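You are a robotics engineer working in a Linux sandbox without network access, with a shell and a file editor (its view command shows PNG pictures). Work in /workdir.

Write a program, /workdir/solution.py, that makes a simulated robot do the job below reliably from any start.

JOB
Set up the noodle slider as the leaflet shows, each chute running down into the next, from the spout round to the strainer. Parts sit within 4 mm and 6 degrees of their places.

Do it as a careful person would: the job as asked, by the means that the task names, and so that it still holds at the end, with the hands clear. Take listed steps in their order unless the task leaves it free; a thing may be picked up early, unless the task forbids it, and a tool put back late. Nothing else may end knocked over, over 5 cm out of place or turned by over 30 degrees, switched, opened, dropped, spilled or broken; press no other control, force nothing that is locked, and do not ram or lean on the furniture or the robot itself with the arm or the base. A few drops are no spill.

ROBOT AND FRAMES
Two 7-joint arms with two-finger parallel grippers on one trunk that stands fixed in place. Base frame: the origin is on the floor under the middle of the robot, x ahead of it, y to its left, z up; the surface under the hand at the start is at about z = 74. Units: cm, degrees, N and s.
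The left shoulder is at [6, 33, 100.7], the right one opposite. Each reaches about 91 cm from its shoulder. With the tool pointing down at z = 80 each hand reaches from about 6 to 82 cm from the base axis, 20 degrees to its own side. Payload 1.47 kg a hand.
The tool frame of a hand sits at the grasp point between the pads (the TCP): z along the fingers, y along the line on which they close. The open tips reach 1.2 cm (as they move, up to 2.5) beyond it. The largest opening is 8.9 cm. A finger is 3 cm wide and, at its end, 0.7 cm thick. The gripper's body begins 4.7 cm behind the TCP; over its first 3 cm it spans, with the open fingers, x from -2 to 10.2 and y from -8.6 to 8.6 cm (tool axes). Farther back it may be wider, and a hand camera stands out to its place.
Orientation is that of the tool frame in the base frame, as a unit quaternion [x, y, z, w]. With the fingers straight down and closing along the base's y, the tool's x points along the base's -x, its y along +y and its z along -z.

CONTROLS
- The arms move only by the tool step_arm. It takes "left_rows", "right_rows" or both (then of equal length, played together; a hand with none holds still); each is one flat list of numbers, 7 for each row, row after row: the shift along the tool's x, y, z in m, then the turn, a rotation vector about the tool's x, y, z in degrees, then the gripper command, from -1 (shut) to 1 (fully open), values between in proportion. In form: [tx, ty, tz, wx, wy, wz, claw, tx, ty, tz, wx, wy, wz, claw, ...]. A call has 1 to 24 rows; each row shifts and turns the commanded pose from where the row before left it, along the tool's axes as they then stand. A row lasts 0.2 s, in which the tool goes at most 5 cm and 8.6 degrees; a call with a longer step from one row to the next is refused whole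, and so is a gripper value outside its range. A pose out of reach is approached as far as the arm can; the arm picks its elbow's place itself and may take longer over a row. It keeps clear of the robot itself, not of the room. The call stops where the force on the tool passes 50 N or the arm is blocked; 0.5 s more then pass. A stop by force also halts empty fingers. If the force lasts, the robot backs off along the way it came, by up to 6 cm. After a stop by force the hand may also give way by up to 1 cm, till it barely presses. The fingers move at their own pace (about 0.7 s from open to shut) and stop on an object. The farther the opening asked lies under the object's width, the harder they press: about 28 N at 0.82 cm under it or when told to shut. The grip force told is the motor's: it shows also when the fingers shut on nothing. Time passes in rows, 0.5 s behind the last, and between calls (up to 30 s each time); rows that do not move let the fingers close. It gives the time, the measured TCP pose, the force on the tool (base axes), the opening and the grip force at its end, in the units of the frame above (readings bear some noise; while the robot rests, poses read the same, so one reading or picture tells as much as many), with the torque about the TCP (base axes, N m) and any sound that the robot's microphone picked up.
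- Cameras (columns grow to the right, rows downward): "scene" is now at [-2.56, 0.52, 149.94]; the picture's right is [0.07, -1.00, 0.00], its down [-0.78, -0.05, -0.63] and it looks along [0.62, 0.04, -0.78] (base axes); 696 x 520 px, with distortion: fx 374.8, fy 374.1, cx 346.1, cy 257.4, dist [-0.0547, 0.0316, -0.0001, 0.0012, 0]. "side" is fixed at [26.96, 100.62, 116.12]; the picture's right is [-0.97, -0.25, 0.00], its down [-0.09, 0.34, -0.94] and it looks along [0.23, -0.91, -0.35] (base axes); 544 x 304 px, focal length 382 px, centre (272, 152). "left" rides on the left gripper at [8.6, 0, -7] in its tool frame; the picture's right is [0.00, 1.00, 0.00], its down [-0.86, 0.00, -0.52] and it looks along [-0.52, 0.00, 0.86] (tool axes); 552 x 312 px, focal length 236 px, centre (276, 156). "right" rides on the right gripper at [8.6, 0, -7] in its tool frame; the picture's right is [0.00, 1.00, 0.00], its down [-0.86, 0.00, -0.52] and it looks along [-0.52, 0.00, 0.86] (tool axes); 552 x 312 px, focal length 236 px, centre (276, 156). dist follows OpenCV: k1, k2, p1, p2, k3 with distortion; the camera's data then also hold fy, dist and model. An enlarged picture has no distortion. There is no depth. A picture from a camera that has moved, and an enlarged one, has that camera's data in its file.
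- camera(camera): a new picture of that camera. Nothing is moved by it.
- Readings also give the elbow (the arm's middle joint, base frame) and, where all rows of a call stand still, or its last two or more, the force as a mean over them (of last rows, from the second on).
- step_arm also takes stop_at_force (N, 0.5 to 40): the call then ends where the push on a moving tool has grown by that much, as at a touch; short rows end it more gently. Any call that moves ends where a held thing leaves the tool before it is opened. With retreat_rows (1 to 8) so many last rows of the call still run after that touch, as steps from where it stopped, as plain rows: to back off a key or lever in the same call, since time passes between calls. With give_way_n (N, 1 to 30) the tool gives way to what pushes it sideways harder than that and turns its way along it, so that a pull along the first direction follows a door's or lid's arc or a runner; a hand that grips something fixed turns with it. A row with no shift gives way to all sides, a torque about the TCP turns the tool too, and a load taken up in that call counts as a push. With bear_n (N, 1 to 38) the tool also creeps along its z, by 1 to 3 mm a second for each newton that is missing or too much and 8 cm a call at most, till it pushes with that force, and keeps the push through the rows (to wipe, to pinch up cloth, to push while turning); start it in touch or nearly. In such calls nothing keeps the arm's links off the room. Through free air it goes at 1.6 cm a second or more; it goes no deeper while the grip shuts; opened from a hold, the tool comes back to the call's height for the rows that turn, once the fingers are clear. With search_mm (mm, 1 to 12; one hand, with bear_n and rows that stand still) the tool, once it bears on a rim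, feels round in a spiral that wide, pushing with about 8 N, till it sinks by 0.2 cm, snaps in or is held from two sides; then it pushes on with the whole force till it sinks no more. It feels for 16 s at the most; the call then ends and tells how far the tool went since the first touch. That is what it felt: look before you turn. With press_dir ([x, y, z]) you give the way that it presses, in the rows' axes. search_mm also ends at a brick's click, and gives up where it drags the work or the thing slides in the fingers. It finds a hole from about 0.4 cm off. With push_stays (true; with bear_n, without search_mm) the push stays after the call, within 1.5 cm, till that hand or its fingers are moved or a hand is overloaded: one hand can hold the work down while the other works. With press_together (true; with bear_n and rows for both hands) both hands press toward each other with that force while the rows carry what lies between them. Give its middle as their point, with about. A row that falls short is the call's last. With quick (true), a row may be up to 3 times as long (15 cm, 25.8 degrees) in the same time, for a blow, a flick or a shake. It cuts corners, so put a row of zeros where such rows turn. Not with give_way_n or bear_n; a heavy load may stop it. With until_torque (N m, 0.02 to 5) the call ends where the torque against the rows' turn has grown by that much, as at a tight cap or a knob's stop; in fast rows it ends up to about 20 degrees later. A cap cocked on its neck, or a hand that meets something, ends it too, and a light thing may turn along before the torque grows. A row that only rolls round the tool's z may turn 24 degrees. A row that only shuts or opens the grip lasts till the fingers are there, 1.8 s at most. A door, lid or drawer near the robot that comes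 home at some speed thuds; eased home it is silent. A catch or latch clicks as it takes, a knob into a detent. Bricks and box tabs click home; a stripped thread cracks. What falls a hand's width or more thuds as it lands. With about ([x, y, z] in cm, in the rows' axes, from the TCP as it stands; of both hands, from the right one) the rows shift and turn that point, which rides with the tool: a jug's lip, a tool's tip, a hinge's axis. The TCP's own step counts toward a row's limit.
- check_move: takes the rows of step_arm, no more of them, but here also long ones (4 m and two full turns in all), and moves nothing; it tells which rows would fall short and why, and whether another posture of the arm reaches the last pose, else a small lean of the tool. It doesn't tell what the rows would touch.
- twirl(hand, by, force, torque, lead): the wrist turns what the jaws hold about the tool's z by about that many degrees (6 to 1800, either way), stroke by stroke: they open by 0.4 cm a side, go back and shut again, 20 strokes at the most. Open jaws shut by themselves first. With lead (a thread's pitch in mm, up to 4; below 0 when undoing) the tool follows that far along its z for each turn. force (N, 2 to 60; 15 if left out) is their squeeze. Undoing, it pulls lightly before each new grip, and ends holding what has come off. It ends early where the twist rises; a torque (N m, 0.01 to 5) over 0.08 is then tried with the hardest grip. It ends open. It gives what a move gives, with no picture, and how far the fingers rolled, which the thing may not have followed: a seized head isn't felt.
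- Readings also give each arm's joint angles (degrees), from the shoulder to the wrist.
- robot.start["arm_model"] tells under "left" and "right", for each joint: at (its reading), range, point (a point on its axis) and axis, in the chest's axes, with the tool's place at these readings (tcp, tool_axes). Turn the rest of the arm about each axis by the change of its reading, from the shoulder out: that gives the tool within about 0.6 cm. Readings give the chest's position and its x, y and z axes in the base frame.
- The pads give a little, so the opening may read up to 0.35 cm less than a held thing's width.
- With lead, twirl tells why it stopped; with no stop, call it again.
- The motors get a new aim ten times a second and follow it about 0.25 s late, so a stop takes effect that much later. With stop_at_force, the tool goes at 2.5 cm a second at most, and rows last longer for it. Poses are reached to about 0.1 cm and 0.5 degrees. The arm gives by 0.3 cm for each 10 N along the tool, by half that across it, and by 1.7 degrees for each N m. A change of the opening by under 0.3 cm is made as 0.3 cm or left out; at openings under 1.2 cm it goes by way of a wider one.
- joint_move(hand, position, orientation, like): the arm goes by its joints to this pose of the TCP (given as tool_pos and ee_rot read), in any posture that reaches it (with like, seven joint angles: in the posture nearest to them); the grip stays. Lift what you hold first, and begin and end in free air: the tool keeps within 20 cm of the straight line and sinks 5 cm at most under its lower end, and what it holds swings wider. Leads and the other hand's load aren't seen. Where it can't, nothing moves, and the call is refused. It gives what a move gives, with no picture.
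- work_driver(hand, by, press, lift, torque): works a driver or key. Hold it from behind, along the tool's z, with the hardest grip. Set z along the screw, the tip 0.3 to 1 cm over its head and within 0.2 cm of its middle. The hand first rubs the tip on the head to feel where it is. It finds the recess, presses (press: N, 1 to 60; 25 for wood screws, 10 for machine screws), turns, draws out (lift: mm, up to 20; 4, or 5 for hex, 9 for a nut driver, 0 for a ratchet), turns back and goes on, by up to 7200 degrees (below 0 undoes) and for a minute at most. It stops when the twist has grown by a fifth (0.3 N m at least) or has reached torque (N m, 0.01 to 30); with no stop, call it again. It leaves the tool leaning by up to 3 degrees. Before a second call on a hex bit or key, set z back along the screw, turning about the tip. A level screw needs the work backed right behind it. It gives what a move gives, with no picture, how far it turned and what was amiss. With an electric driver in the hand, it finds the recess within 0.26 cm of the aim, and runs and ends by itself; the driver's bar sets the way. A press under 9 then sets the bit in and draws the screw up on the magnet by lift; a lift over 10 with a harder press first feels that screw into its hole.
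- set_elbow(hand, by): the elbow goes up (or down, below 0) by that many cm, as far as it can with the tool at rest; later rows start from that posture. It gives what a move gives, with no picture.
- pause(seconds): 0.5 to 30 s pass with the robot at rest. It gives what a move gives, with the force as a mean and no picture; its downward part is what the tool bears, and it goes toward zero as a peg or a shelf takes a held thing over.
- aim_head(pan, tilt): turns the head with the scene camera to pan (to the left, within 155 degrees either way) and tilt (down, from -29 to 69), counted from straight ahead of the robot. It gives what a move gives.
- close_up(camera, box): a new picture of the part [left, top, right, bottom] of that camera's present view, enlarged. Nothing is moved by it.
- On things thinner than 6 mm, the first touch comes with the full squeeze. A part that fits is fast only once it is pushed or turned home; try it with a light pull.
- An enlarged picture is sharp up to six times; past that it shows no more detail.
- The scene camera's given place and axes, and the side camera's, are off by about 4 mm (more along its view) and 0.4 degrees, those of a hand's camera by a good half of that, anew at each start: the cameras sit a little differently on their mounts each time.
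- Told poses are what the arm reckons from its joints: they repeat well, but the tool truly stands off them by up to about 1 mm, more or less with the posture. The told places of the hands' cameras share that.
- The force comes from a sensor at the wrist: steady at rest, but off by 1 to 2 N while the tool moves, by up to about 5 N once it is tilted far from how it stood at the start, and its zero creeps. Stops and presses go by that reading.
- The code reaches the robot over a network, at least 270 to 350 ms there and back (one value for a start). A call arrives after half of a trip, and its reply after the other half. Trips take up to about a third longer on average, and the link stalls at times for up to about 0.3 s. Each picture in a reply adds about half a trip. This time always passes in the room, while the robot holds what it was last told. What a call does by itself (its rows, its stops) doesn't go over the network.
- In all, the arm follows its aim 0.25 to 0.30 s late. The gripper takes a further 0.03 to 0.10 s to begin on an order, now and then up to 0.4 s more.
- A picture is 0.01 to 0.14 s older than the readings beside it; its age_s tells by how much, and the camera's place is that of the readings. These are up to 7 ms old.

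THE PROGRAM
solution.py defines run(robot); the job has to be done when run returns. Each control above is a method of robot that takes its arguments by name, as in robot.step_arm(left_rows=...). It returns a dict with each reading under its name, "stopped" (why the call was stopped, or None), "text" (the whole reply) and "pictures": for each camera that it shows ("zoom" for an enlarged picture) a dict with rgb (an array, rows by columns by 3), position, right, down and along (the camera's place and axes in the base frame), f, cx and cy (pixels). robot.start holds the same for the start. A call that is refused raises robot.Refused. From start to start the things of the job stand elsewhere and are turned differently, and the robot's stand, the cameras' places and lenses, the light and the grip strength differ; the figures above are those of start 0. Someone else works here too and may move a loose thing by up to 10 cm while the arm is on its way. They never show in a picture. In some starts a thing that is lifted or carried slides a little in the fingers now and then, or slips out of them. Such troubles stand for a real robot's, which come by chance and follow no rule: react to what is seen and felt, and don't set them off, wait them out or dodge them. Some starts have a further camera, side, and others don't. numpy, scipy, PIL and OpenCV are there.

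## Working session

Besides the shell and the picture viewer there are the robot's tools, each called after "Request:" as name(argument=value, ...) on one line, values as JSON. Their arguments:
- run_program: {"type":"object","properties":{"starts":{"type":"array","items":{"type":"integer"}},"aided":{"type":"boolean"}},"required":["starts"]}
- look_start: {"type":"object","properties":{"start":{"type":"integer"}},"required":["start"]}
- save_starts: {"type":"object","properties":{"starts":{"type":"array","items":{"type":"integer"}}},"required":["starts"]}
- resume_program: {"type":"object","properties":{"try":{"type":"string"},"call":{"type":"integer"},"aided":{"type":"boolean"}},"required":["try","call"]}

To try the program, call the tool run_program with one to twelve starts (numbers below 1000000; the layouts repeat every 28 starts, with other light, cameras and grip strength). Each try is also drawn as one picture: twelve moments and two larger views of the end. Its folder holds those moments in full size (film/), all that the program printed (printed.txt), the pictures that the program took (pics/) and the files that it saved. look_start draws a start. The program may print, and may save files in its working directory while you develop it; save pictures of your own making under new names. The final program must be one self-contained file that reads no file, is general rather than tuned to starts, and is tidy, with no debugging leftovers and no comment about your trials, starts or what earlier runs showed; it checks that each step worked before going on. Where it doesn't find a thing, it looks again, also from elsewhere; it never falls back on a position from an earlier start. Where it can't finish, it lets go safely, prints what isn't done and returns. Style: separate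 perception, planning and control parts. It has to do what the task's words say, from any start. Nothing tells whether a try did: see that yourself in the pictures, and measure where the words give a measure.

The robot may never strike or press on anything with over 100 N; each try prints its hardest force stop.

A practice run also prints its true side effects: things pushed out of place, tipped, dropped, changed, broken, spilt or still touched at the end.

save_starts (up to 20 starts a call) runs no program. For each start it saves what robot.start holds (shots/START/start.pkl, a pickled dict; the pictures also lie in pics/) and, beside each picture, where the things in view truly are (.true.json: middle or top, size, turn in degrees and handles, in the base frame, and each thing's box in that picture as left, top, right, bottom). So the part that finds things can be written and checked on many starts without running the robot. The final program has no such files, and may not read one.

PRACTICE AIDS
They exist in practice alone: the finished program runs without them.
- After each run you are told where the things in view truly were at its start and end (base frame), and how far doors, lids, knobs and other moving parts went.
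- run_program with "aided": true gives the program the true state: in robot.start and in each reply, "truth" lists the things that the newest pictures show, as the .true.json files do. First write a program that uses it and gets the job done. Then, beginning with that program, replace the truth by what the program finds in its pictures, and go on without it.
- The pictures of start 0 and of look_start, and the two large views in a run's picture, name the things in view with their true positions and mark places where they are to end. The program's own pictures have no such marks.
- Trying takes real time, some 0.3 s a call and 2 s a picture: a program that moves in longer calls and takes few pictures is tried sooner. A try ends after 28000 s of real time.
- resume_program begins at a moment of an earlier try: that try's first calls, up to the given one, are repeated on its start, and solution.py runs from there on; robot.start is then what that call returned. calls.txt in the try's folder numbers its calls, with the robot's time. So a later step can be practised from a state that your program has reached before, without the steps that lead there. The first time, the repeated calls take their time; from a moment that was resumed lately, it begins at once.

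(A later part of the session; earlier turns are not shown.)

Request:
run_program(starts=[28,29,30,31,32,33,34,35,36,37,38,39])

```text
start 28: the program ran to its end; ended at 1136 s after 672 calls; force stops 0; side effects: none; picture: runs/036_start28/film.png
truly, at the start (base frame, cm): shortest pillar middle [55.2, 44.8, 76.8], turned -165.0 degrees; noodle chute middle [34.5, -12.0, 76.4], turned 83.0 degrees; short pillar middle [64.3, 37.5, 79.7], turned -98.0 degrees; noodle chute middle [40.3, -30.0, 76.4], turned -123.0 degrees; tall pillar middle [62.2, 21.5, 82.0], turned -98.0 degrees; noodle chute middle [52.7, -25.5, 76.4], turned 93.0 degrees; tallest pillar middle [63.6, 32.2, 84.2], turned -98.0 degrees; noodle chute middle [68.7, -17.2, 76.4], turned -95.0 degrees; water pump middle [41.1, 25.1, 76.0], turned -110.0 degrees; noodle strainer middle [52.9, 52.9, 75.6], turned -105.0 degrees; dipping cup middle [52.3, 25.0, 76.8], turned 96.0 degrees; riser pipe middle [65.0, 42.9, 85.0], turned -98.0 degrees; water spout middle [36.3, 35.9, 76.1], turned -113.0 degrees; slider base middle [50.3, 0.0, 76.6], turned -90.0 degrees; pillar holder middle [63.6, 32.2, 75.0], turned -98.0 degrees
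truly, at the end (base frame, cm): shortest pillar middle [43.9, -5.4, 77.5], turned 180.0 degrees; noodle chute middle [43.9, -5.5, 81.4], turned 90.0 degrees; short pillar middle [52.4, -10.9, 79.7], turned -90.0 degrees; noodle chute middle [58.0, -2.4, 90.4], turned -90.0 degrees; tall pillar middle [57.9, -2.5, 82.0], turned -90.0 degrees; noodle chute middle [52.4, -10.9, 85.9], turned 180.0 degrees; tallest pillar middle [49.4, 3.1, 84.2], turned -90.0 degrees; noodle chute middle [49.4, 3.1, 94.9], turned 0.0 degrees; water pump middle [44.0, 10.6, 78.0], turned -90.0 degrees; noodle strainer middle [44.0, 3.2, 77.6], turned -102.0 degrees; dipping cup middle [56.0, 10.6, 78.8], turned 97.0 degrees; riser pipe middle [44.1, 10.2, 89.0], turned -90.0 degrees; water spout middle [44.1, 6.1, 99.8], turned -90.0 degrees
The noodle slider is set up.
real 1903 cpu 78

start 29: the program ran to its end; ended at 1667 s after 866 calls; force stops 0; side effects: none; picture: runs/036_start29/film.png
truly, at the start (base frame, cm): shortest pillar middle [70.6, 27.0, 76.8], turned 72.0 degrees; noodle chute middle [26.0, -36.0, 76.4], turned 91.0 degrees; short pillar middle [54.0, 27.0, 79.7], turned -93.0 degrees; noodle chute middle [36.5, -41.3, 76.4], turned -93.0 degrees; tall pillar middle [53.0, 10.9, 82.0], turned -93.0 degrees; noodle chute middle [49.9, -41.4, 76.4], turned -83.0 degrees; tallest pillar middle [53.7, 21.7, 84.2], turned -93.0 degrees; noodle chute middle [66.5, -36.1, 76.4], turned 105.0 degrees; water pump middle [49.3, 42.0, 76.0], turned 174.0 degrees; noodle strainer middle [43.4, 19.3, 75.6], turned -64.0 degrees; dipping cup middle [28.8, -8.1, 76.8], turned 40.0 degrees; riser pipe middle [54.3, 32.4, 85.0], turned -93.0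 degrees; water spout middle [34.9, 22.3, 76.1], turned 106.0 degrees; slider base middle [45.3, -10.0, 76.6], turned -90.0 degrees; pillar holder middle [53.7, 21.7, 75.0], turned -93.0 degrees; slider leaflet middle [71.4, -0.1, 87.3], turned -92.0 degrees
truly, at the end (base frame, cm): shortest pillar middle [39.0, -15.5, 77.5], turned 0.0 degrees; noodle chute middle [47.5, -21.0, 85.9], turned 180.0 degrees; short pillar middle [47.5, -21.0, 79.7], turned -180.0 degrees; noodle chute middle [53.0, -12.5, 90.4], turned -90.0 degrees; tall pillar middle [53.0, -12.5, 82.0], turned -90.0 degrees; noodle chute middle [44.5, -7.0, 94.9], turned 0.0 degrees; tallest pillar middle [44.5, -7.0, 84.2], turned -90.0 degrees; noodle chute middle [39.0, -15.5, 81.4], turned 91.0 degrees; water pump middle [39.1, 0.6, 78.0], turned 180.0 degrees; noodle strainer middle [39.0, -6.9, 77.7], turned -64.0 degrees; dipping cup middle [51.0, 0.6, 78.8], turned 42.0 degrees; riser pipe middle [39.1, 0.2, 89.0], turned -90.0 degrees; water spout middle [39.1, -4.0, 99.8], turned -90.0 degrees
At the strainer: the strainer doesn't sit right.
At the strainer: the fingers met something before the strainer.
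At the strainer: the strainer doesn't stay in its place.
The noodle slider is set up.
real 2641 cpu 126

start 30: the program ran to its end; ended at 1386 s after 756 calls; force stops 0; side effects: none; picture: runs/036_start30/film.png
truly, at the start (base frame, cm): shortest pillar middle [48.3, 39.4, 76.8], turned 115.0 degrees; noodle chute middle [32.8, 0.8, 76.4], turned -99.0 degrees; short pillar middle [59.5, 36.9, 79.7], turned -90.0 degrees; noodle chute middle [35.6, -34.9, 76.4], turned 60.0 degrees; tall pillar middle [59.5, 20.7, 82.0], turned -90.0 degrees; noodle chute middle [53.8, -27.4, 76.4], turned -92.0 degrees; tallest pillar middle [59.5, 31.5, 84.2], turned -90.0 degrees; noodle chute middle [64.9, -37.5, 76.4], turned 84.0 degrees; water pump middle [71.7, 32.4, 76.0], turned -8.0 degrees; noodle strainer middle [43.5, 25.4, 75.6], turned -66.0 degrees; dipping cup middle [76.8, 41.9, 76.8], turned -23.0 degrees; riser pipe middle [59.5, 42.3, 85.0], turned -90.0 degrees; water spout middle [32.6, 13.6, 76.1], turned 23.0 degrees; pillar holder middle [59.5, 31.5, 75.0], turned -90.0 degrees; slider base middle [50.3, 0.0, 76.6], turned -90.0 degrees
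truly, at the end (base frame, cm): shortest pillar middle [44.0, -5.5, 77.5], turned 90.0 degrees; noodle chute middle [52.5, -11.0, 85.9], turned 180.0 degrees; short pillar middle [52.5, -11.0, 79.7], turned -90.0 degrees; noodle chute middle [49.5, 3.0, 94.9], turned 0.0 degrees; tall pillar middle [58.0, -2.5, 82.0], turned -90.0 degrees; noodle chute middle [58.1, -2.5, 90.4], turned -90.0 degrees; tallest pillar middle [49.5, 3.0, 84.2], turned 0.0 degrees; noodle chute middle [44.0, -5.5, 81.4], turned 90.0 degrees; water pump middle [44.1, 10.7, 78.0], turned -90.0 degrees; noodle strainer middle [44.0, 3.1, 77.6], turned -65.0 degrees; dipping cup middle [56.1, 10.6, 78.8], turned -18.0 degrees; riser pipe middle [44.1, 10.3, 89.0], turned -90.0 degrees; water spout middle [44.2, 6.1, 99.8], turned -90.0 degrees
At the pump: the pump is no longer between the fingers.
At the tallest pillar: the tallest pillar slipped out of the fingers.
The noodle slider is set up.
real 2241 cpu 123

start 31: the program ran to its end; ended at 2248 s after 1197 calls; force stops 0; side effects: none; picture: runs/036_start31/film.png
truly, at the start (base frame, cm): shortest pillar middle [27.1, 18.4, 76.8], turned -3.0 degrees; noodle chute middle [28.2, -12.1, 76.4], turned 108.0 degrees; short pillar middle [57.5, 34.3, 79.7], turned -102.0 degrees; noodle chute middle [38.1, -31.2, 76.4], turned -99.0 degrees; tall pillar middle [54.0, 18.4, 82.0], turned -102.0 degrees; noodle chute middle [54.1, -30.6, 76.4], turned 69.0 degrees; tallest pillar middle [56.4, 29.0, 84.2], turned -102.0 degrees; noodle chute middle [60.4, -2.7, 76.4], turned -88.0 degrees; water pump middle [44.2, 30.9, 76.0], turned 113.0 degrees; noodle strainer middle [26.5, 10.8, 75.6], turned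 -152.0 degrees; dipping cup middle [34.4, 32.0, 76.8], turned 171.0 degrees; riser pipe middle [58.7, 39.5, 85.0], turned -102.0 degrees; water spout middle [39.2, 45.0, 76.1], turned -25.0 degrees; slider base middle [45.3, -5.0, 76.6], turned -90.0 degrees; pillar holder middle [56.4, 29.0, 75.0], turned -102.0 degrees
truly, at the end (base frame, cm): shortest pillar middle [38.9, -10.5, 77.5], turned 0.0 degrees; noodle chute middle [38.9, -10.4, 81.4], turned 90.0 degrees; short pillar middle [47.5, -16.0, 79.7], turned -90.0 degrees; noodle chute middle [47.5, -15.9, 85.9], turned -180.0 degrees; tall pillar middle [53.0, -7.5, 82.0], turned -90.0 degrees; noodle chute middle [44.5, -1.9, 94.9], turned 0.0 degrees; tallest pillar middle [44.5, -2.0, 84.2], turned -90.0 degrees; noodle chute middle [53.0, -7.4, 90.4], turned -90.0 degrees; water pump middle [39.0, 5.6, 78.0], turned -90.0 degrees; noodle strainer middle [39.0, -1.9, 77.6], turned -153.0 degrees; dipping cup middle [51.0, 5.7, 78.8], turned 169.0 degrees; riser pipe middle [39.0, 5.3, 89.0], turned -90.0 degrees; water spout middle [39.0, 1.1, 99.8], turned -90.0 degrees
At the pump: the pump slipped out of the fingers.
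At the pump: the fingers met something before the pump.
At the pump: the pump doesn't go in.
At the chute on the tallest pillar: the chute slipped out of the fingers.
The noodle slider is set up.
real 3558 cpu 105

start 32: the program ran to its end; ended at 1284 s after 714 calls; force stops 0; side effects: none; picture: runs/036_start32/film.png
truly, at the start (base frame, cm): shortest pillar middle [61.9, 16.0, 76.8], turned 48.0 degrees; noodle chute middle [34.1, -16.6, 76.4], turned 18.0 degrees; short pillar middle [58.5, 42.7, 79.7], turned -91.0 degrees; noodle chute middle [39.1, -30.5, 76.4], turned -101.0 degrees; tall pillar middle [58.1, 26.5, 82.0], turned -91.0 degrees; noodle chute middle [46.5, -24.0, 76.4], turned 88.0 degrees; tallest pillar middle [58.4, 37.3, 84.2], turned -91.0 degrees; noodle chute middle [58.5, -23.2, 76.4], turned -118.0 degrees; water pump middle [43.0, 30.5, 76.0], turned -150.0 degrees; noodle strainer middle [32.6, 52.7, 75.6], turned -179.0 degrees; dipping cup middle [48.3, 46.6, 76.8], turned -20.0 degrees; riser pipe middle [58.7, 48.1, 85.0], turned -91.0 degrees; water spout middle [25.3, 22.3, 76.1], turned -96.0 degrees; slider base middle [45.3, 5.0, 76.6], turned -90.0 degrees; pillar holder middle [58.4, 37.3, 75.0], turned -91.0 degrees
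truly, at the end (base frame, cm): shortest pillar middle [39.0, -0.4, 77.5], turned 90.0 degrees; noodle chute middle [39.0, -0.4, 81.4], turned 90.0 degrees; short pillar middle [47.5, -6.0, 79.7], turned -90.0 degrees; noodle chute middle [53.0, 2.5, 90.4], turned -91.0 degrees; tall pillar middle [53.0, 2.5, 82.0], turned -90.0 degrees; noodle chute middle [44.5, 8.1, 94.9], turned 0.0 degrees; tallest pillar middle [44.5, 8.1, 84.2], turned -90.0 degrees; noodle chute middle [47.5, -6.0, 85.9], turned 180.0 degrees; water pump middle [39.1, 15.7, 78.0], turned 180.0 degrees; noodle strainer middle [39.0, 8.2, 77.6], turned -179.0 degrees; dipping cup middle [51.1, 15.6, 78.8], turned -19.0 degrees; riser pipe middle [39.2, 15.3, 89.0], turned -90.0 degrees; water spout middle [39.2, 11.1, 99.8], turned -90.0 degrees
The noodle slider is set up.
real 2199 cpu 79

start 33: the program ran to its end; ended at 1300 s after 708 calls; force stops 0; side effects: none; picture: runs/036_start33/film.png
truly, at the start (base frame, cm): shortest pillar middle [47.8, 30.5, 76.8], turned 24.0 degrees; noodle chute middle [36.7, -30.5, 76.4], turned 90.0 degrees; short pillar middle [64.6, 39.2, 79.7], turned -82.0 degrees; noodle chute middle [43.6, -26.7, 76.4], turned -93.0 degrees; tall pillar middle [66.8, 23.1, 82.0], turned -82.0 degrees; noodle chute middle [51.2, -26.1, 76.4], turned 89.0 degrees; tallest pillar middle [65.4, 33.8, 84.2], turned -82.0 degrees; noodle chute middle [62.2, -32.0, 76.4], turned -107.0 degrees; water pump middle [30.2, 8.5, 76.0], turned 35.0 degrees; noodle strainer middle [48.6, 22.4, 75.6], turned -14.0 degrees; dipping cup middle [48.5, 39.5, 76.8], turned -81.0 degrees; riser pipe middle [63.9, 44.5, 85.0], turned -82.0 degrees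; water spout middle [33.5, 36.6, 76.1], turned -172.0 degrees; slider base middle [50.3, 0.0, 76.6], turned -90.0 degrees; pillar holder middle [65.4, 33.8, 75.0], turned -82.0 degrees; slider leaflet middle [81.5, -3.1, 87.3], turned -92.0 degrees
truly, at the end (base frame, cm): shortest pillar middle [43.9, -5.5, 77.5], turned 0.0 degrees; noodle chute middle [49.5, 3.0, 94.9], turned 0.0 degrees; short pillar middle [52.4, -11.0, 79.7], turned -90.0 degrees; noodle chute middle [58.0, -2.5, 90.4], turned -90.0 degrees; tall pillar middle [57.9, -2.5, 82.0], turned -90.0 degrees; noodle chute middle [52.4, -11.0, 85.9], turned 180.0 degrees; tallest pillar middle [49.5, 3.0, 84.2], turned -90.0 degrees; noodle chute middle [43.9, -5.5, 81.4], turned 90.0 degrees; water pump middle [44.0, 10.6, 78.0], turned 0.0 degrees; noodle strainer middle [44.0, 3.1, 77.6], turned -14.0 degrees; dipping cup middle [56.0, 10.6, 78.8], turned -79.0 degrees; riser pipe middle [44.0, 10.2, 89.0], turned -90.0 degrees; water spout middle [44.0, 6.0, 99.8], turned -90.0 degrees
The noodle slider is set up.
real 2135 cpu 78

start 34: the program ran to its end; ended at 2611 s after 1314 calls; force stops 0; side effects: none; picture: runs/036_start34/film.png
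truly, at the start (base frame, cm): shortest pillar middle [36.0, 47.0, 76.8], turned -120.0 degrees; noodle chute middle [29.1, -35.4, 76.4], turned -77.0 degrees; short pillar middle [57.2, 40.6, 79.7], turned -88.0 degrees; noodle chute middle [49.1, -27.5, 76.4], turned -129.0 degrees; tall pillar middle [57.7, 24.4, 82.0], turned -88.0 degrees; noodle chute middle [62.2, -4.2, 76.4], turned -92.0 degrees; tallest pillar middle [57.4, 35.2, 84.2], turned -88.0 degrees; noodle chute middle [60.2, -29.9, 76.4], turned -96.0 degrees; water pump middle [60.9, 10.6, 76.0], turned -4.0 degrees; noodle strainer middle [28.8, 32.0, 75.6], turned 79.0 degrees; dipping cup middle [29.7, 20.7, 76.8], turned -74.0 degrees; riser pipe middle [57.1, 46.0, 85.0], turned -88.0 degrees; water spout middle [27.5, 3.0, 76.1], turned 34.0 degrees; slider base middle [45.3, 0.0, 76.6], turned -90.0 degrees; pillar holder middle [57.4, 35.2, 75.0], turned -88.0 degrees; slider leaflet middle [77.4, 1.0, 87.3], turned -88.0 degrees
truly, at the end (base frame, cm): shortest pillar middle [39.0, -5.4, 77.5], turned 90.0 degrees; noodle chute middle [44.5, 3.0, 94.9], turned 0.0 degrees; short pillar middle [47.5, -10.9, 79.7], turned 0.0 degrees; noodle chute middle [47.5, -10.9, 85.9], turned 180.0 degrees; tall pillar middle [53.0, -2.4, 82.0], turned -90.0 degrees; noodle chute middle [53.0, -2.4, 90.4], turned -90.0 degrees; tallest pillar middle [44.5, 3.1, 84.2], turned -90.0 degrees; noodle chute middle [39.0, -5.4, 81.4], turned 90.0 degrees; water pump middle [39.0, 10.6, 78.0], turned 0.0 degrees; noodle strainer middle [39.0, 3.2, 77.6], turned 90.0 degrees; dipping cup middle [51.1, 10.7, 78.8], turned -77.0 degrees; riser pipe middle [52.4, 45.3, 85.0], turned -71.0 degrees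; water spout middle [27.5, 3.0, 76.1], turned 34.0 degrees
At the shortest pillar: the shortest pillar slipped out of the fingers.
At the shortest pillar: the shortest pillar doesn't go in.
At the shortest pillar: the shortest pillar slipped out of the fingers.
At the tallest pillar: the seat for the tallest pillar isn't where it should be.
At the tallest pillar: the tallest pillar slipped out of the fingers.
At the tall pillar: the tall pillar isn't where it should be.
At the short pillar: the short pillar isn't where it should be.
At the riser pipe: the riser pipe isn't where it should be.
At the riser pipe: the riser pipe isn't where it should be.
At the riser pipe: the part is nowhere to be seen.
At the riser pipe: no grasp takes the part to its place.
At the riser pipe: no grasp takes the part to its place.
At the riser pipe: no grasp takes the part to its place.
Not done: riser pipe, spout.
real 3802 cpu 141

start 35: the program ran to its end; ended at 1442 s after 770 calls; force stops 0; side effects: none; picture: runs/036_start35/film.png
truly, at the start (base frame, cm): shortest pillar middle [70.4, 44.8, 76.8], turned 82.0 degrees; noodle chute middle [27.8, -33.5, 76.4], turned 85.0 degrees; short pillar middle [52.8, 39.8, 79.7], turned -90.0 degrees; noodle chute middle [40.3, -32.7, 76.4], turned -103.0 degrees; tall pillar middle [52.8, 23.6, 82.0], turned -90.0 degrees; noodle chute middle [52.0, -25.2, 76.4], turned -96.0 degrees; tallest pillar middle [52.8, 34.4, 84.2], turned -90.0 degrees; noodle chute middle [56.6, -40.9, 76.4], turned 6.0 degrees; water pump middle [33.6, 22.4, 76.0], turned -10.0 degrees; noodle strainer middle [69.0, 24.2, 75.6], turned -80.0 degrees; dipping cup middle [42.8, 41.7, 76.8], turned -72.0 degrees; riser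 pipe middle [52.8, 45.2, 85.0], turned -90.0 degrees; water spout middle [27.7, 15.0, 76.1], turned 171.0 degrees; slider base middle [45.3, 0.0, 76.6], turned -90.0 degrees; pillar holder middle [52.8, 34.4, 75.0], turned -90.0 degrees; slider leaflet middle [74.3, -7.5, 87.3], turned -108.0 degrees
truly, at the end (base frame, cm): shortest pillar middle [39.0, -5.5, 77.5], turned 90.0 degrees; noodle chute middle [39.0, -5.4, 81.4], turned 90.0 degrees; short pillar middle [47.4, -11.0, 79.7], turned -90.0 degrees; noodle chute middle [53.0, -2.5, 90.4], turned -90.0 degrees; tall pillar middle [53.0, -2.5, 82.0], turned -90.0 degrees; noodle chute middle [47.4, -11.0, 85.9], turned -180.0 degrees; tallest pillar middle [44.5, 3.0, 84.2], turned -91.0 degrees; noodle chute middle [44.5, 3.0, 94.9], turned 0.0 degrees; water pump middle [39.1, 10.6, 78.0], turned 0.0 degrees; noodle strainer middle [39.0, 3.2, 77.6], turned -81.0 degrees; dipping cup middle [51.0, 10.6, 78.8], turned -73.0 degrees; riser pipe middle [39.1, 10.2, 89.0], turned -90.0 degrees; water spout middle [39.0, 6.1, 99.8], turned -90.0 degrees
At the dipping cup: the dipping cup doesn't sit right.
At the dipping cup: the dipping cup isn't where it should be.
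The noodle slider is set up.
real 2387 cpu 85

start 36: the program ran to its end; ended at 1307 s after 742 calls; force stops 0; side effects: none; picture: runs/036_start36/film.png
truly, at the start (base frame, cm): shortest pillar middle [66.5, -8.2, 76.8], turned -163.0 degrees; noodle chute middle [33.5, -14.1, 76.4], turned -75.0 degrees; short pillar middle [50.6, 42.7, 79.7], turned -99.0 degrees; noodle chute middle [42.4, -29.4, 76.4], turned -90.0 degrees; tall pillar middle [48.2, 26.7, 82.0], turned -99.0 degrees; noodle chute middle [51.1, -24.8, 76.4], turned 75.0 degrees; tallest pillar middle [49.8, 37.4, 84.2], turned -99.0 degrees; noodle chute middle [64.1, -20.4, 76.4], turned -116.0 degrees; water pump middle [66.8, 13.2, 76.0], turned -64.0 degrees; noodle strainer middle [64.8, 56.8, 75.6], turned -132.0 degrees; dipping cup middle [38.1, 39.4, 76.8], turned -22.0 degrees; riser pipe middle [51.5, 48.1, 85.0], turned -99.0 degrees; water spout middle [34.5, 22.5, 76.1], turned 103.0 degrees; pillar holder middle [49.8, 37.4, 75.0], turned -99.0 degrees; slider base middle [50.3, 5.0, 76.6], turned -90.0 degrees
truly, at the end (base frame, cm): shortest pillar middle [44.0, -0.5, 77.5], turned 180.0 degrees; noodle chute middle [58.0, 2.5, 90.4], turned -91.0 degrees; short pillar middle [52.5, -6.0, 79.7], turned -90.0 degrees; noodle chute middle [49.5, 8.1, 94.9], turned 0.0 degrees; tall pillar middle [58.0, 2.5, 82.0], turned -91.0 degrees; noodle chute middle [44.0, -0.4, 81.4], turned 90.0 degrees; tallest pillar middle [49.5, 8.0, 84.2], turned -90.0 degrees; noodle chute middle [52.5, -6.0, 85.9], turned 179.0 degrees; water pump middle [44.0, 15.6, 78.0], turned -90.0 degrees; noodle strainer middle [44.0, 8.1, 77.6], turned -134.0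 degrees; dipping cup middle [56.0, 15.6, 78.8], turned -25.0 degrees; riser pipe middle [43.9, 15.2, 89.0], turned -90.0 degrees; water spout middle [43.9, 11.0, 99.8], turned -90.0 degrees; pillar holder middle [49.8, 37.4, 75.0], turned -99.0 degrees
At the tall pillar: the seat for the tall pillar isn't where it should be.
At the spout: the spout isn't where it should be.
The noodle slider is set up.
real 2158 cpu 88

start 37: the program ran to its end; ended at 1268 s after 697 calls; force stops 0; side effects: none; picture: runs/036_start37/film.png
truly, at the start (base frame, cm): shortest pillar middle [59.2, 18.7, 76.8], turned 160.0 degrees; noodle chute middle [36.5, -27.9, 76.4], turned 84.0 degrees; short pillar middle [62.1, 40.8, 79.7], turned -87.0 degrees; noodle chute middle [46.9, -25.6, 76.4], turned -100.0 degrees; tall pillar middle [63.0, 24.6, 82.0], turned -87.0 degrees; noodle chute middle [55.2, -30.9, 76.4], turned 93.0 degrees; tallest pillar middle [62.4, 35.4, 84.2], turned -87.0 degrees; noodle chute middle [70.6, -31.7, 76.4], turned 71.0 degrees; water pump middle [36.1, -0.4, 76.0], turned 16.0 degrees; noodle strainer middle [41.3, 42.6, 75.6], turned -132.0 degrees; dipping cup middle [43.7, 26.6, 76.8], turned -172.0 degrees; riser pipe middle [61.9, 46.2, 85.0], turned -87.0 degrees; water spout middle [38.6, 12.6, 76.1], turned -89.0 degrees; slider base middle [55.3, 0.0, 76.6], turned -90.0 degrees; pillar holder middle [62.4, 35.4, 75.0], turned -87.0 degrees
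truly, at the end (base frame, cm): shortest pillar middle [48.9, -5.4, 77.5], turned 180.0 degrees; noodle chute middle [48.9, -5.4, 81.4], turned 90.0 degrees; short pillar middle [57.3, -10.9, 79.7], turned 180.0 degrees; noodle chute middle [62.9, -2.5, 90.4], turned -90.0 degrees; tall pillar middle [62.9, -2.5, 82.0], turned -90.0 degrees; noodle chute middle [57.4, -10.9, 85.9], turned 180.0 degrees; tallest pillar middle [54.4, 3.1, 84.2], turned -90.0 degrees; noodle chute middle [54.4, 3.1, 94.9], turned 0.0 degrees; water pump middle [48.9, 10.7, 78.0], turned 0.0 degrees; noodle strainer middle [48.9, 3.2, 77.6], turned -127.0 degrees; dipping cup middle [60.9, 10.6, 78.8], turned -173.0 degrees; riser pipe middle [48.9, 10.3, 89.0], turned -90.0 degrees; water spout middle [48.9, 6.1, 99.8], turned -90.0 degrees
The noodle slider is set up.
real 2140 cpu 78

start 38: the program ran to its end; ended at 1335 s after 737 calls; force stops 0; side effects: none; picture: runs/036_start38/film.png
truly, at the start (base frame, cm): shortest pillar middle [26.5, 25.5, 76.8], turned -56.0 degrees; noodle chute middle [24.6, -37.7, 76.4], turned 86.0 degrees; short pillar middle [55.4, 30.8, 79.7], turned -93.0 degrees; noodle chute middle [32.3, -35.5, 76.4], turned -94.0 degrees; tall pillar middle [54.6, 14.6, 82.0], turned -93.0 degrees; noodle chute middle [49.6, -34.4, 76.4], turned 95.0 degrees; tallest pillar middle [55.1, 25.4, 84.2], turned -93.0 degrees; noodle chute middle [56.2, -30.0, 76.4], turned 88.0 degrees; water pump middle [73.3, 20.9, 76.0], turned 81.0 degrees; noodle strainer middle [28.1, 11.2, 75.6], turned -91.0 degrees; dipping cup middle [45.7, 49.9, 76.8], turned -105.0 degrees; riser pipe middle [55.7, 36.2, 85.0], turned -93.0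 degrees; water spout middle [39.3, 23.1, 76.1], turned -65.0 degrees; slider base middle [45.3, -5.0, 76.6], turned -90.0 degrees; pillar holder middle [55.1, 25.4, 75.0], turned -93.0 degrees
truly, at the end (base frame, cm): shortest pillar middle [39.0, -10.5, 77.5], turned -90.0 degrees; noodle chute middle [39.1, -10.5, 81.4], turned 90.0 degrees; short pillar middle [47.5, -16.0, 79.7], turned -90.0 degrees; noodle chute middle [47.6, -16.0, 85.9], turned -180.0 degrees; tall pillar middle [53.0, -7.5, 82.0], turned -90.0 degrees; noodle chute middle [44.5, -2.0, 94.9], turned 0.0 degrees; tallest pillar middle [44.5, -2.0, 84.2], turned -90.0 degrees; noodle chute middle [53.1, -7.5, 90.4], turned -90.0 degrees; water pump middle [39.0, 5.6, 78.0], turned 90.0 degrees; noodle strainer middle [39.1, -1.9, 77.7], turned -90.0 degrees; dipping cup middle [51.1, 5.6, 78.8], turned -104.0 degrees; riser pipe middle [39.1, 5.2, 89.0], turned -90.0 degrees; water spout middle [39.1, 1.0, 99.8], turned -90.0 degrees
The noodle slider is set up.
real 2249 cpu 83

start 39: the program ran to its end; ended at 1626 s after 901 calls; force stops 0; side effects: none; picture: runs/036_start39/film.png
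truly, at the start (base frame, cm): shortest pillar middle [53.0, 21.0, 76.8], turned 84.0 degrees; noodle chute middle [39.2, -41.3, 76.4], turned -68.0 degrees; short pillar middle [69.5, 29.7, 79.7], turned -89.0 degrees; noodle chute middle [48.7, -43.4, 76.4], turned -84.0 degrees; tall pillar middle [69.7, 13.5, 82.0], turned -89.0 degrees; noodle chute middle [57.6, -36.3, 76.4], turned 97.0 degrees; tallest pillar middle [69.6, 24.3, 84.2], turned -89.0 degrees; noodle chute middle [68.9, -40.8, 76.4], turned 89.0 degrees; water pump middle [58.9, 33.5, 76.0], turned -41.0 degrees; noodle strainer middle [70.9, 2.5, 75.6], turned -3.0 degrees; dipping cup middle [40.9, 24.7, 76.8], turned 105.0 degrees; riser pipe middle [69.4, 35.1, 85.0], turned -89.0 degrees; water spout middle [48.9, 15.1, 76.1], turned -3.0 degrees; slider base middle [55.3, -10.0, 76.6], turned -90.0 degrees
truly, at the end (base frame, cm): shortest pillar middle [49.0, -15.6, 77.5], turned 91.0 degrees; noodle chute middle [63.0, -12.5, 90.4], turned -90.0 degrees; short pillar middle [57.5, -21.1, 79.7], turned -180.0 degrees; noodle chute middle [54.4, -7.1, 94.9], turned 0.0 degrees; tall pillar middle [63.0, -12.6, 82.0], turned -90.0 degrees; noodle chute middle [57.5, -21.1, 85.9], turned -180.0 degrees; tallest pillar middle [54.5, -7.1, 84.2], turned -90.0 degrees; noodle chute middle [49.0, -15.7, 81.4], turned 90.0 degrees; water pump middle [49.0, 0.4, 78.0], turned 0.0 degrees; noodle strainer middle [49.0, -7.0, 77.6], turned 10.0 degrees; dipping cup middle [61.0, 0.5, 78.8], turned 100.0 degrees; riser pipe middle [49.0, 0.0, 89.0], turned -90.0 degrees; water spout middle [49.1, -4.2, 99.8], turned -90.0 degrees
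The noodle slider is set up.
real 2786 cpu 72
```

```bash
cd /workdir && ls runs | tail -30 && wc -l src/*.py && cat runs/036_start34/printed.txt | tail -60
```

```text
029_start3
029_start4
029_start5
029_start6
029_start7
029_start8
029_start9
030_start3
031_start3
032_start3
033_start10
034_start10
035_start10
035_start12
035_start13
035_start3
035_start5
035_start7
036_start28
036_start29
036_start30
036_start31
036_start32
036_start33
036_start34
036_start35
036_start36
036_start37
036_start38
036_start39
    20 src/00_head.py
   181 src/10_geometry.py
   138 src/20_models.py
   173 src/25_parts.py
   345 src/30_perception.py
   147 src/35_eyes.py
   176 src/38_scene.py
   462 src/40_planning.py
   187 src/50_control.py
   370 src/60_job.py
  2199 total
At the shortest pillar: the shortest pillar slipped out of the fingers.
At the shortest pillar: the shortest pillar doesn't go in.
At the shortest pillar: the shortest pillar slipped out of the fingers.
At the tallest pillar: the seat for the tallest pillar isn't where it should be.
At the tallest pillar: the tallest pillar slipped out of the fingers.
At the tall pillar: the tall pillar isn't where it should be.
At the short pillar: the short pillar isn't where it should be.
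At the riser pipe: the riser pipe isn't where it should be.
At the riser pipe: the riser pipe isn't where it should be.
At the riser pipe: the part is nowhere to be seen.
At the riser pipe: no grasp takes the part to its place.
At the riser pipe: no grasp takes the part to its place.
At the riser pipe: no grasp takes the part to its place.
Not done: riser pipe, spout.
real 3802 cpu 141
```

```bash
cd /workdir && cat src/60_job.py
```

```text
# ------------------------------------------------------------------- the job

PARKING = {side: shift(30, y, 112) @ turn(Z, 180) @ DOWN for side, y in (("left", 53), ("right", -53))}
HEAD_PANS, HEAD_TILT = (3.0, 18.0, -14.0), 52.0
ATTEMPTS = 8


def is_parked(arm):
    return distance_between(arm.pose, PARKING[arm.side]) < 2


class Job:
    def __init__(self, robot):
        self.link = Link(robot)
        self.arms = {side: Arm(self.link, side) for side in SHOULDERS}
        self.eyes = Eyes(self.link, self.arms)
        self.scene = Scene(leaflet_steps())
        self.calibrated = False
        self.plan = None                  # under way
        self.failed = []                  # the reaches of plans that were broken off
        self.setbacks = Counter()         # by step

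    # Getting about

    def partner(self, arm):
        return next(other for other in self.arms.values() if other is not arm)

    def obstacles(self, arm=None, but=None):
        """All that stands about but one thing and, for an arm, the other arm with what that holds."""
        bodies, level = [thing.body for thing in self.scene.placed(but)], self.scene.table
        if arm:
            other = self.partner(arm)
            bodies += [*limb_bodies(other.side, other.pose), (HAND_SHAPE, other.pose), *other.bodies[:1 if other.thing is but else 2]]
        return Obstacles(bodies, min(level, but.kind.shape.bottom(but.pose)) if but else level)

    def route(self, arm, goal):
        way = arm.side, arm.pose, goal, arm.load, self.obstacles(arm)
        route = plan_route(*way) or plan_route(*way, caution=0.3)
        if route is None:
            raise Trouble(f"the {arm.side} hand has no clear way")
        return route

    def travel(self, arm, goal):
        if all(map(is_parked, self.arms.values())):
            # Taken by the joints, the long sweep doesn't roll the upper arm.
            with suppress(Trouble):
                arm.jump(high_over(arm.side, goal[:3, 3]))
        arm.move(*self.route(arm, goal))
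        arm.raise_elbow()

    def park(self, arm):
        if not is_parked(arm):
            arm.raise_elbow()
            arm.move(*self.route(arm, PARKING[arm.side]))
            if arm.twisted:
                arm.jump(PARKING[arm.side])

    # Looking

    def scene_views(self):
        middle = np.array([50, 0, TABLE + 3]) if self.scene.base.pose is None else self.scene.base.centre
        return [self.eyes.view("scene")] + [self.eyes.view_of("scene", middle + (3, y, 0), 25) for y in (-32, 5, 38)]

    def survey(self):
        """Looks over the table with the hands out of the way, and with the head turned too if something is lost."""
        for arm in self.arms.values():
            self.park(arm)
        for pan in HEAD_PANS:
            self.link.call("aim_head", pan=pan, tilt=HEAD_TILT)
            self.scene.update(self.scene_views())
            if not any(thing.lost and not thing.astray for thing in (self.scene.base, *self.scene.parts)):
                break
        if self.scene.base.lost:
            raise Trouble("the base is nowhere to be seen")

    def search(self, part):
        """Looks for a lost part with the hands: where the head sees something like it, where it was, and then all over."""
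        self.link.call("aim_head", pan=HEAD_PANS[0], tilt=HEAD_TILT)
        last = self.scene.base.centre if part.pose is None else part.centre
        lookouts = [np.array([x, y, self.scene.table]) for x in (38, 62) for y in (-48, -24, 0, 24, 48)]
        lookouts.sort(key=lambda point: np.linalg.norm(point - last))
        visited = []
        for point in self.scene.traces_of(part, self.scene_views()[1:]) + [last] + lookouts:
            if part.lost and all(np.linalg.norm(point - other) > 8 for other in visited):
                visited.append(point)
                if views := self.views_round(point):
                    self.scene.locate(part, views)
        for arm in self.arms.values():
            self.park(arm)

    def views_round(self, point):
        """Views of the point from three sides, by the hand that gets at it best."""
        obstacles, sides = self.obstacles(), sorted(SHOULDERS, key=lambda side: np.linalg.norm(point - SHOULDERS[side]))
        options = [(side, plan_viewpoints(side, point, distance, 3, obstacles)) for distance in (30, 38) for side in sides]
        side, tools = max(options, key=lambda option: len(option[1]))
        arm, views = self.arms[side], []
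        self.park(self.partner(arm))
        arm.opening = FULL_OPENING
        for tool in tools:
            with suppress(Trouble):
                self.travel(arm, tool)
                views.append(self.eyes.view(side))
        return views

    def calibrate(self):
        """Finds the errors of the cameras' mounts and colours, and the table's height, from views of the base."""
        base, poses = self.scene.base, []
        others = self.scene.bodies(base)
        for side, arm in self.arms.items():
            views, fits = [], []
            for tool in plan_viewpoints(side, base.centre, 31, 4, self.obstacles()):
                self.travel(arm, tool)
                view = self.eyes.view(side)
                fit = fit_pose([view], BASE.shape, base.pose, (0.7, 0.7, 0.5, 0.6, 0.6, 1), others)
                if fit.quality > 0.6:
                    views.append(view)
                    fits.append(fit)
            if len(fits) < 2:
                raise Trouble("the base doesn't show well")
            poses.append(self.eyes.calibrate(side, views, fits, upright(base.pose), (1, 1, 0.15, 0.03, 0.03, 2), (0.3, 0.3)))
            self.park(arm)
        self.scene.rebase(upright(np.mean(poses, axis=0)))
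        self.eyes.view("scene")
        view = self.eyes.view_of("scene", base.centre, 15)
        fit = fit_pose([view], BASE.shape, base.pose, (0.8, 0.8, 0.8, 0.6, 0.6, 1), others)
        if fit.quality > 0.6:
            self.eyes.calibrate("scene", [view], [fit], base.pose, np.full(6, 0.01), (0.5, 0.45))
        self.calibrated = True

    def measure(self, arm, thing, guesses, spread):
        return self.scene.measure(thing, self.eyes.views_of(arm.side, thing.kind, guesses[0]), guesses, spread)

    def measure_hold(self, arm):
        """Sees how the held part sits in the fingers; tells whether it showed."""
        views = self.eyes.views_of(arm.side, arm.thing.kind, arm.pose @ arm.hold)
        hold = self.scene.measure_hold(arm.thing.kind, views, self.eyes.tool_in(arm.side, views[0]), arm.hold)
        if hold is not None:
            arm.hold = hold
        arm.thing.pose = arm.pose @ arm.hold
        return hold is not None

    def measure_seat(self, step, setting):
        """Looks at the step's seat from two sides, with the empty hand turned as it will set the part in."""
        arm, carrier = self.arms[setting.side], self.scene.carrier_of(step)
        seat = apply(self.scene.place_of(step), (0, 0, step.kind.entry / 2))
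        corners = apply(carrier.pose, carrier.kind.shape.corners)
        landmarks = corners[np.linalg.norm(corners - seat, axis=1) < 3.8]
        nearby = [thing.body for thing in self.scene.placed() if np.linalg.norm(thing.centre - seat) < 22]
        arm.opening, views = 1.5, []
        glances = plan_glances(arm.side, setting.above, arm.opening, landmarks, self.obstacles(), nearby)
        for tool in sorted(glances, key=lambda tool: distance_between(tool, arm.pose)):
            self.travel(arm, tool)
            views.append(self.eyes.view_of(arm.side, seat, 4.5))
        if not self.scene.measure_seat(step, views, seat):
            raise Trouble(f"the seat for the {step.name} isn't where it should be")

    # Choosing how

    def bias(self, reach):
        """Reaches like those that failed cost more, and so do changes to the plan that is under way."""
        cost = 0.5 * sum(map(reach.resembles, self.failed))
        if self.plan:
            planned = self.plan.taking if isinstance(reach, Taking) else self.plan.setting
            cost += angle_between(reach.tool, planned.tool) / 60 + 3 * (reach.side != planned.side)
        return cost

    def planner(self, part, step):
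        return Planner(self.scene, part, self.scene.base.pose @ step.place, self.obstacles(but=part), self.bias)

    def make_plan(self, parts, step):
        """Plans for the first of the parts that one hand can bring to the step's place, or else two."""
        planners = [self.planner(part, step) for part in parts]
        for way, planner in itertools.product((Planner.direct, Planner.by_handover), planners):
            if plan := way(planner):
                self.plan = plan
                return plan
        raise Trouble("no grasp takes the part to its place")

    # Moving parts

    def approach(self, taking, revise):
        """Brings the hand before the part and looks at it from there, till revise() gives a taking from about there."""
        thing = taking.thing
        for look in range(5):
            arm, hover = self.arms[taking.side], taking.tool @ shift(z=-HOVER)
            if not thing.held_by:
                self.park(self.partner(arm))
            arm.opening = taking.room[1]
            if look and distance_between(hover, arm.pose) < 2 and angle_between(hover, arm.pose) < 12:
                arm.move(hover)
                return taking
            self.travel(arm, hover)
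            spread = (0.35, 0.35, 0.12, 0.3, 0.3, 10) if thing.stands else (0.4, 0.4, 0.4, 3, 3, 10)
            if not self.measure(arm, thing, [thing.pose] if look or thing.held_by else thing.kind.alike(thing.pose), spread):
                raise Trouble(f"the {thing.name} isn't where it should be")
            taking = revise()
        raise Trouble(f"the {thing.name} doesn't stay in its place")

    def take(self, taking, revise):
        """Grips the part and gives the arm that holds it."""
        taking = self.approach(taking, revise)
        arm, thing = self.arms[taking.side], taking.thing
        if arm.feel(taking.tool, force=6, pace=0.5):
            if distance_between(arm.pose, taking.tool) > 0.5:
                raise Trouble(f"the fingers met something before the {thing.name}")
            arm.slide(-0.2 * arm.pose[:3, 2], pace=0.2)
        elif self.measure(arm, thing, [thing.pose], (0.2, 0.2, 0.1, 0.3, 0.3, 2) if thing.stands else (0.2, 0.2, 0.2, 1.5, 1.5, 3)):
            if distance_between(arm.pose, thing.pose @ taking.grasp.pose) > 0.08:
                arm.move(thing.pose @ taking.grasp.pose)
        elif thing.stands:
            raise Trouble(f"the {thing.name} is no longer between the fingers")
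        arm.grip(thing, taking.grasp.width)
        thing.lost = False
        return arm

    def hand_over(self, giver, step):
        """Passes the held part to the other hand, in a grasp with which that can set it in."""
        thing, taker = giver.thing, self.partner(giver)
        self.measure_hold(giver)
        handover = self.planner(thing, step).handover(giver.side, Grasp(invert(giver.hold), giver.girth))
        if handover is None:
            raise Trouble(f"the {taker.side} hand can't take over the {thing.name}")
        self.plan.setting = handover.setting
        self.travel(giver, handover.pose @ invert(giver.hold))
        self.measure_hold(giver)

        def taking():
            reach = Taking(taker.side, thing, handover.grasp, thing.pose @ handover.grasp.pose, self.obstacles(taker, thing))
            if reach.cost == np.inf:
                raise Trouble(f"the {taker.side} hand has no room at the {thing.name}")
            return reach

        self.take(taking(), taking)
        self.let_go(giver)
        self.park(giver)
        return taker

    def set_in(self, arm, goal):
        """Brings the held part to the goal, from straight above; where it doesn't go in, it feels round."""
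        kind, name = arm.thing.kind, arm.thing.name
        self.measure_hold(arm)
        self.travel(arm, shift(z=kind.lift) @ goal @ invert(arm.hold))
        searches = {twist: SeatSearch(kind, goal) for twist in kind.twists}
        for number, twist in enumerate((0, *(6 * kind.twists)[:6])):
            if not self.measure_hold(arm) and number > 1:
                raise Trouble(f"the {name} doesn't show well in the fingers")
            tool = goal @ turn(Z, twist) @ invert(arm.hold)
            if self.obstacles().least_gap(arm.side, [tool], Load(arm.width)) < 0.01:
                raise Trouble(f"the fingers have no room to set the {name} in")
            if arm.insert(tool, searches[twist], 6 if number else 1):
                self.measure_hold(arm)
                if arm.thing.pose[2, 3] < goal[2, 3] + 0.5 and tilt_of(invert(goal) @ arm.thing.pose) < 3.5:
                    return
                arm.slide((kind.entry + 1.0) * Z, pace=0.4)
        raise Trouble(f"the {name} doesn't go in")

    def let_go(self, arm):
        """Opens the fingers as far as there is room, draws the hand back and gives the thing that it held."""
        thing, obstacles = arm.part_with(), self.obstacles(arm)
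        gaps = {spare: min(obstacles.hand_gap(arm.pose, arm.width + spare), 0.3) for spare in (1.6, 1.0, 0.6, 0.4)}
        arm.set_opening(arm.width + (max(gaps, key=gaps.get) if any(gaps.values()) else min(gaps)))
        arm.move(arm.pose @ shift(z=-2.5), arm.pose @ shift(z=-HOVER), pace=1.2)
        return thing

    def mount(self, step):
        parts = rank_parts(self.scene, step)
        if not parts:
            self.setbacks[step] += 2
            raise Trouble("the part is nowhere to be seen")
        part = self.make_plan(parts, step).taking.thing
        self.measure_seat(step, self.plan.setting)
        arm = self.take(self.plan.taking, lambda: self.make_plan([part], step).taking)
        arm.move(shift(z=part.kind.lift) @ arm.pose, pace=0.8)
        if arm.side != self.plan.setting.side:
            arm = self.hand_over(arm, step)
        goal = part.kind.nearest(self.scene.place_of(step), self.plan.setting.tool @ arm.hold)
        self.set_in(arm, goal)
        if tilt_of(step.sags[0]) > 1:
            # Eased most of the way into its sag, it doesn't tip over with a jolt.
            arm.move(poses_between(arm.side, arm.pose, part.pose @ step.sags[0] @ invert(arm.hold), [0.8])[0], pace=0.2)
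        self.let_go(arm)
        if not self.measure(arm, part, [goal @ sag for sag in step.sags], (0.25, 0.25, 0.3, 1.5, 1.5, 3)):
            raise Trouble(f"the {part.name} doesn't show in its place")
        if not self.scene.sits_right(step, part.pose):
            raise Trouble(f"the {part.name} doesn't sit right")
        part.pose, part.step, part.astray = part.kind.nearest(part.pose, self.scene.base.pose @ step.place), step, False

    # Setbacks

    def back_off(self, arm):
        """Frees an empty hand from what it was at, and parks it."""
        if not is_parked(arm):
            if arm.opening < arm.width + 0.2:
                arm.set_opening(arm.width + 1.0)
            if self.obstacles(arm).least_gap(arm.side, [arm.pose], arm.load) < 2:
                arm.slide(-4 * arm.pose[:3, 2], pace=1.2)
            self.park(arm)

    def put_down(self, arm):
        """Leaves the held part in a resting place or, failing that, on whatever is under the hand."""
        thing = arm.thing
        arm.slide(thing.kind.lift * Z, pace=0.8)
        self.measure_hold(arm)
        grasp, obstacles = Grasp(invert(arm.hold), arm.girth), self.obstacles(arm)
        places = (place for place in resting_places(self.scene, thing, arm.origin)
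                  if any(s.side == arm.side and s.cost < np.inf for s in Setting.options(thing, place, [grasp], obstacles)))
        for place in itertools.islice(places, 2):
            with suppress(Trouble):
                self.set_in(arm, place)
                self.let_go(arm)
            if arm.thing is None:
                return
        arm.feel(shift(z=self.scene.table - 2 - thing.kind.shape.bottom(arm.pose @ arm.hold)) @ arm.pose, force=4, pace=0.5)
        self.let_go(arm)
        thing.lost = thing.astray = True

    def recover(self):
        """Ends whatever was under way, with both hands empty and parked."""
        for arm in sorted(self.arms.values(), key=lambda arm: arm.thing is not None):
            with suppress(Trouble):
                if arm.thing:
                    self.put_down(arm)
            with suppress(Trouble):
                if arm.thing is None:
                    self.back_off(arm)

    # From start to end

    def prepare(self):
        for arm in self.arms.values():
            arm.slide(max(107 - arm.pose[2, 3], 0) * Z, pace=3)
            arm.jump(PARKING[arm.side])
        self.survey()
        self.calibrate()

    def assemble(self):
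        """Takes the steps in their order, looking over the table before each and after the last."""
        step = self.scene.steps[0]
        for _ in range(3 * len(self.scene.steps) + ATTEMPTS):
            self.plan = None
            try:
                if not self.calibrated:
                    self.prepare()
                self.survey()
                for part in self.scene.parts:
                    if part.lost:
                        self.search(part)
                if not self.scene.undone():
                    return
                step = self.scene.undone()[0]
                self.mount(step)
            except Trouble as trouble:
                print(f"At the {step.name}: {trouble}.")
                self.setbacks[step] += 1
                self.failed += [self.plan.taking, self.plan.setting] if self.plan else []
                for part in self.scene.parts:
                    part.astray |= part.lost and self.setbacks[step] > 1
                self.recover()
                if self.setbacks[step] >= ATTEMPTS:
                    return


def run(robot):
    job = Job(robot)
    job.assemble()
    job.recover()
    undone = ", ".join(step.name for step in job.scene.undone())
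    print(f"Not done: {undone}." if undone else "The noodle slider is set up.")
```

```bash
cd /workdir && wc runs/036_start34/detail.txt && grep -n "At the\|slip\|NOTE" runs/036_start34/detail.txt | head -50; ls runs/036_start34 | head -20; ls runs/036_start34 | wc -l
```

```text
  365  5912 28914 runs/036_start34/detail.txt
74:   !! call 255 the shortest pillar slipped out of the fingers
154:   !! call 631 the shortest pillar slipped out of the fingers
172:   !! call 685 the tallest pillar slipped out of the fingers
calls.txt
detail.txt
film
film.png
log.pkl
pics
printed.txt
solution.py
v001.png
v002.png
v003.png
v004.png
v005.png
v006.png
v007.png
v008.png
v009.png
v010.png
v011.png
v012.png
367
```

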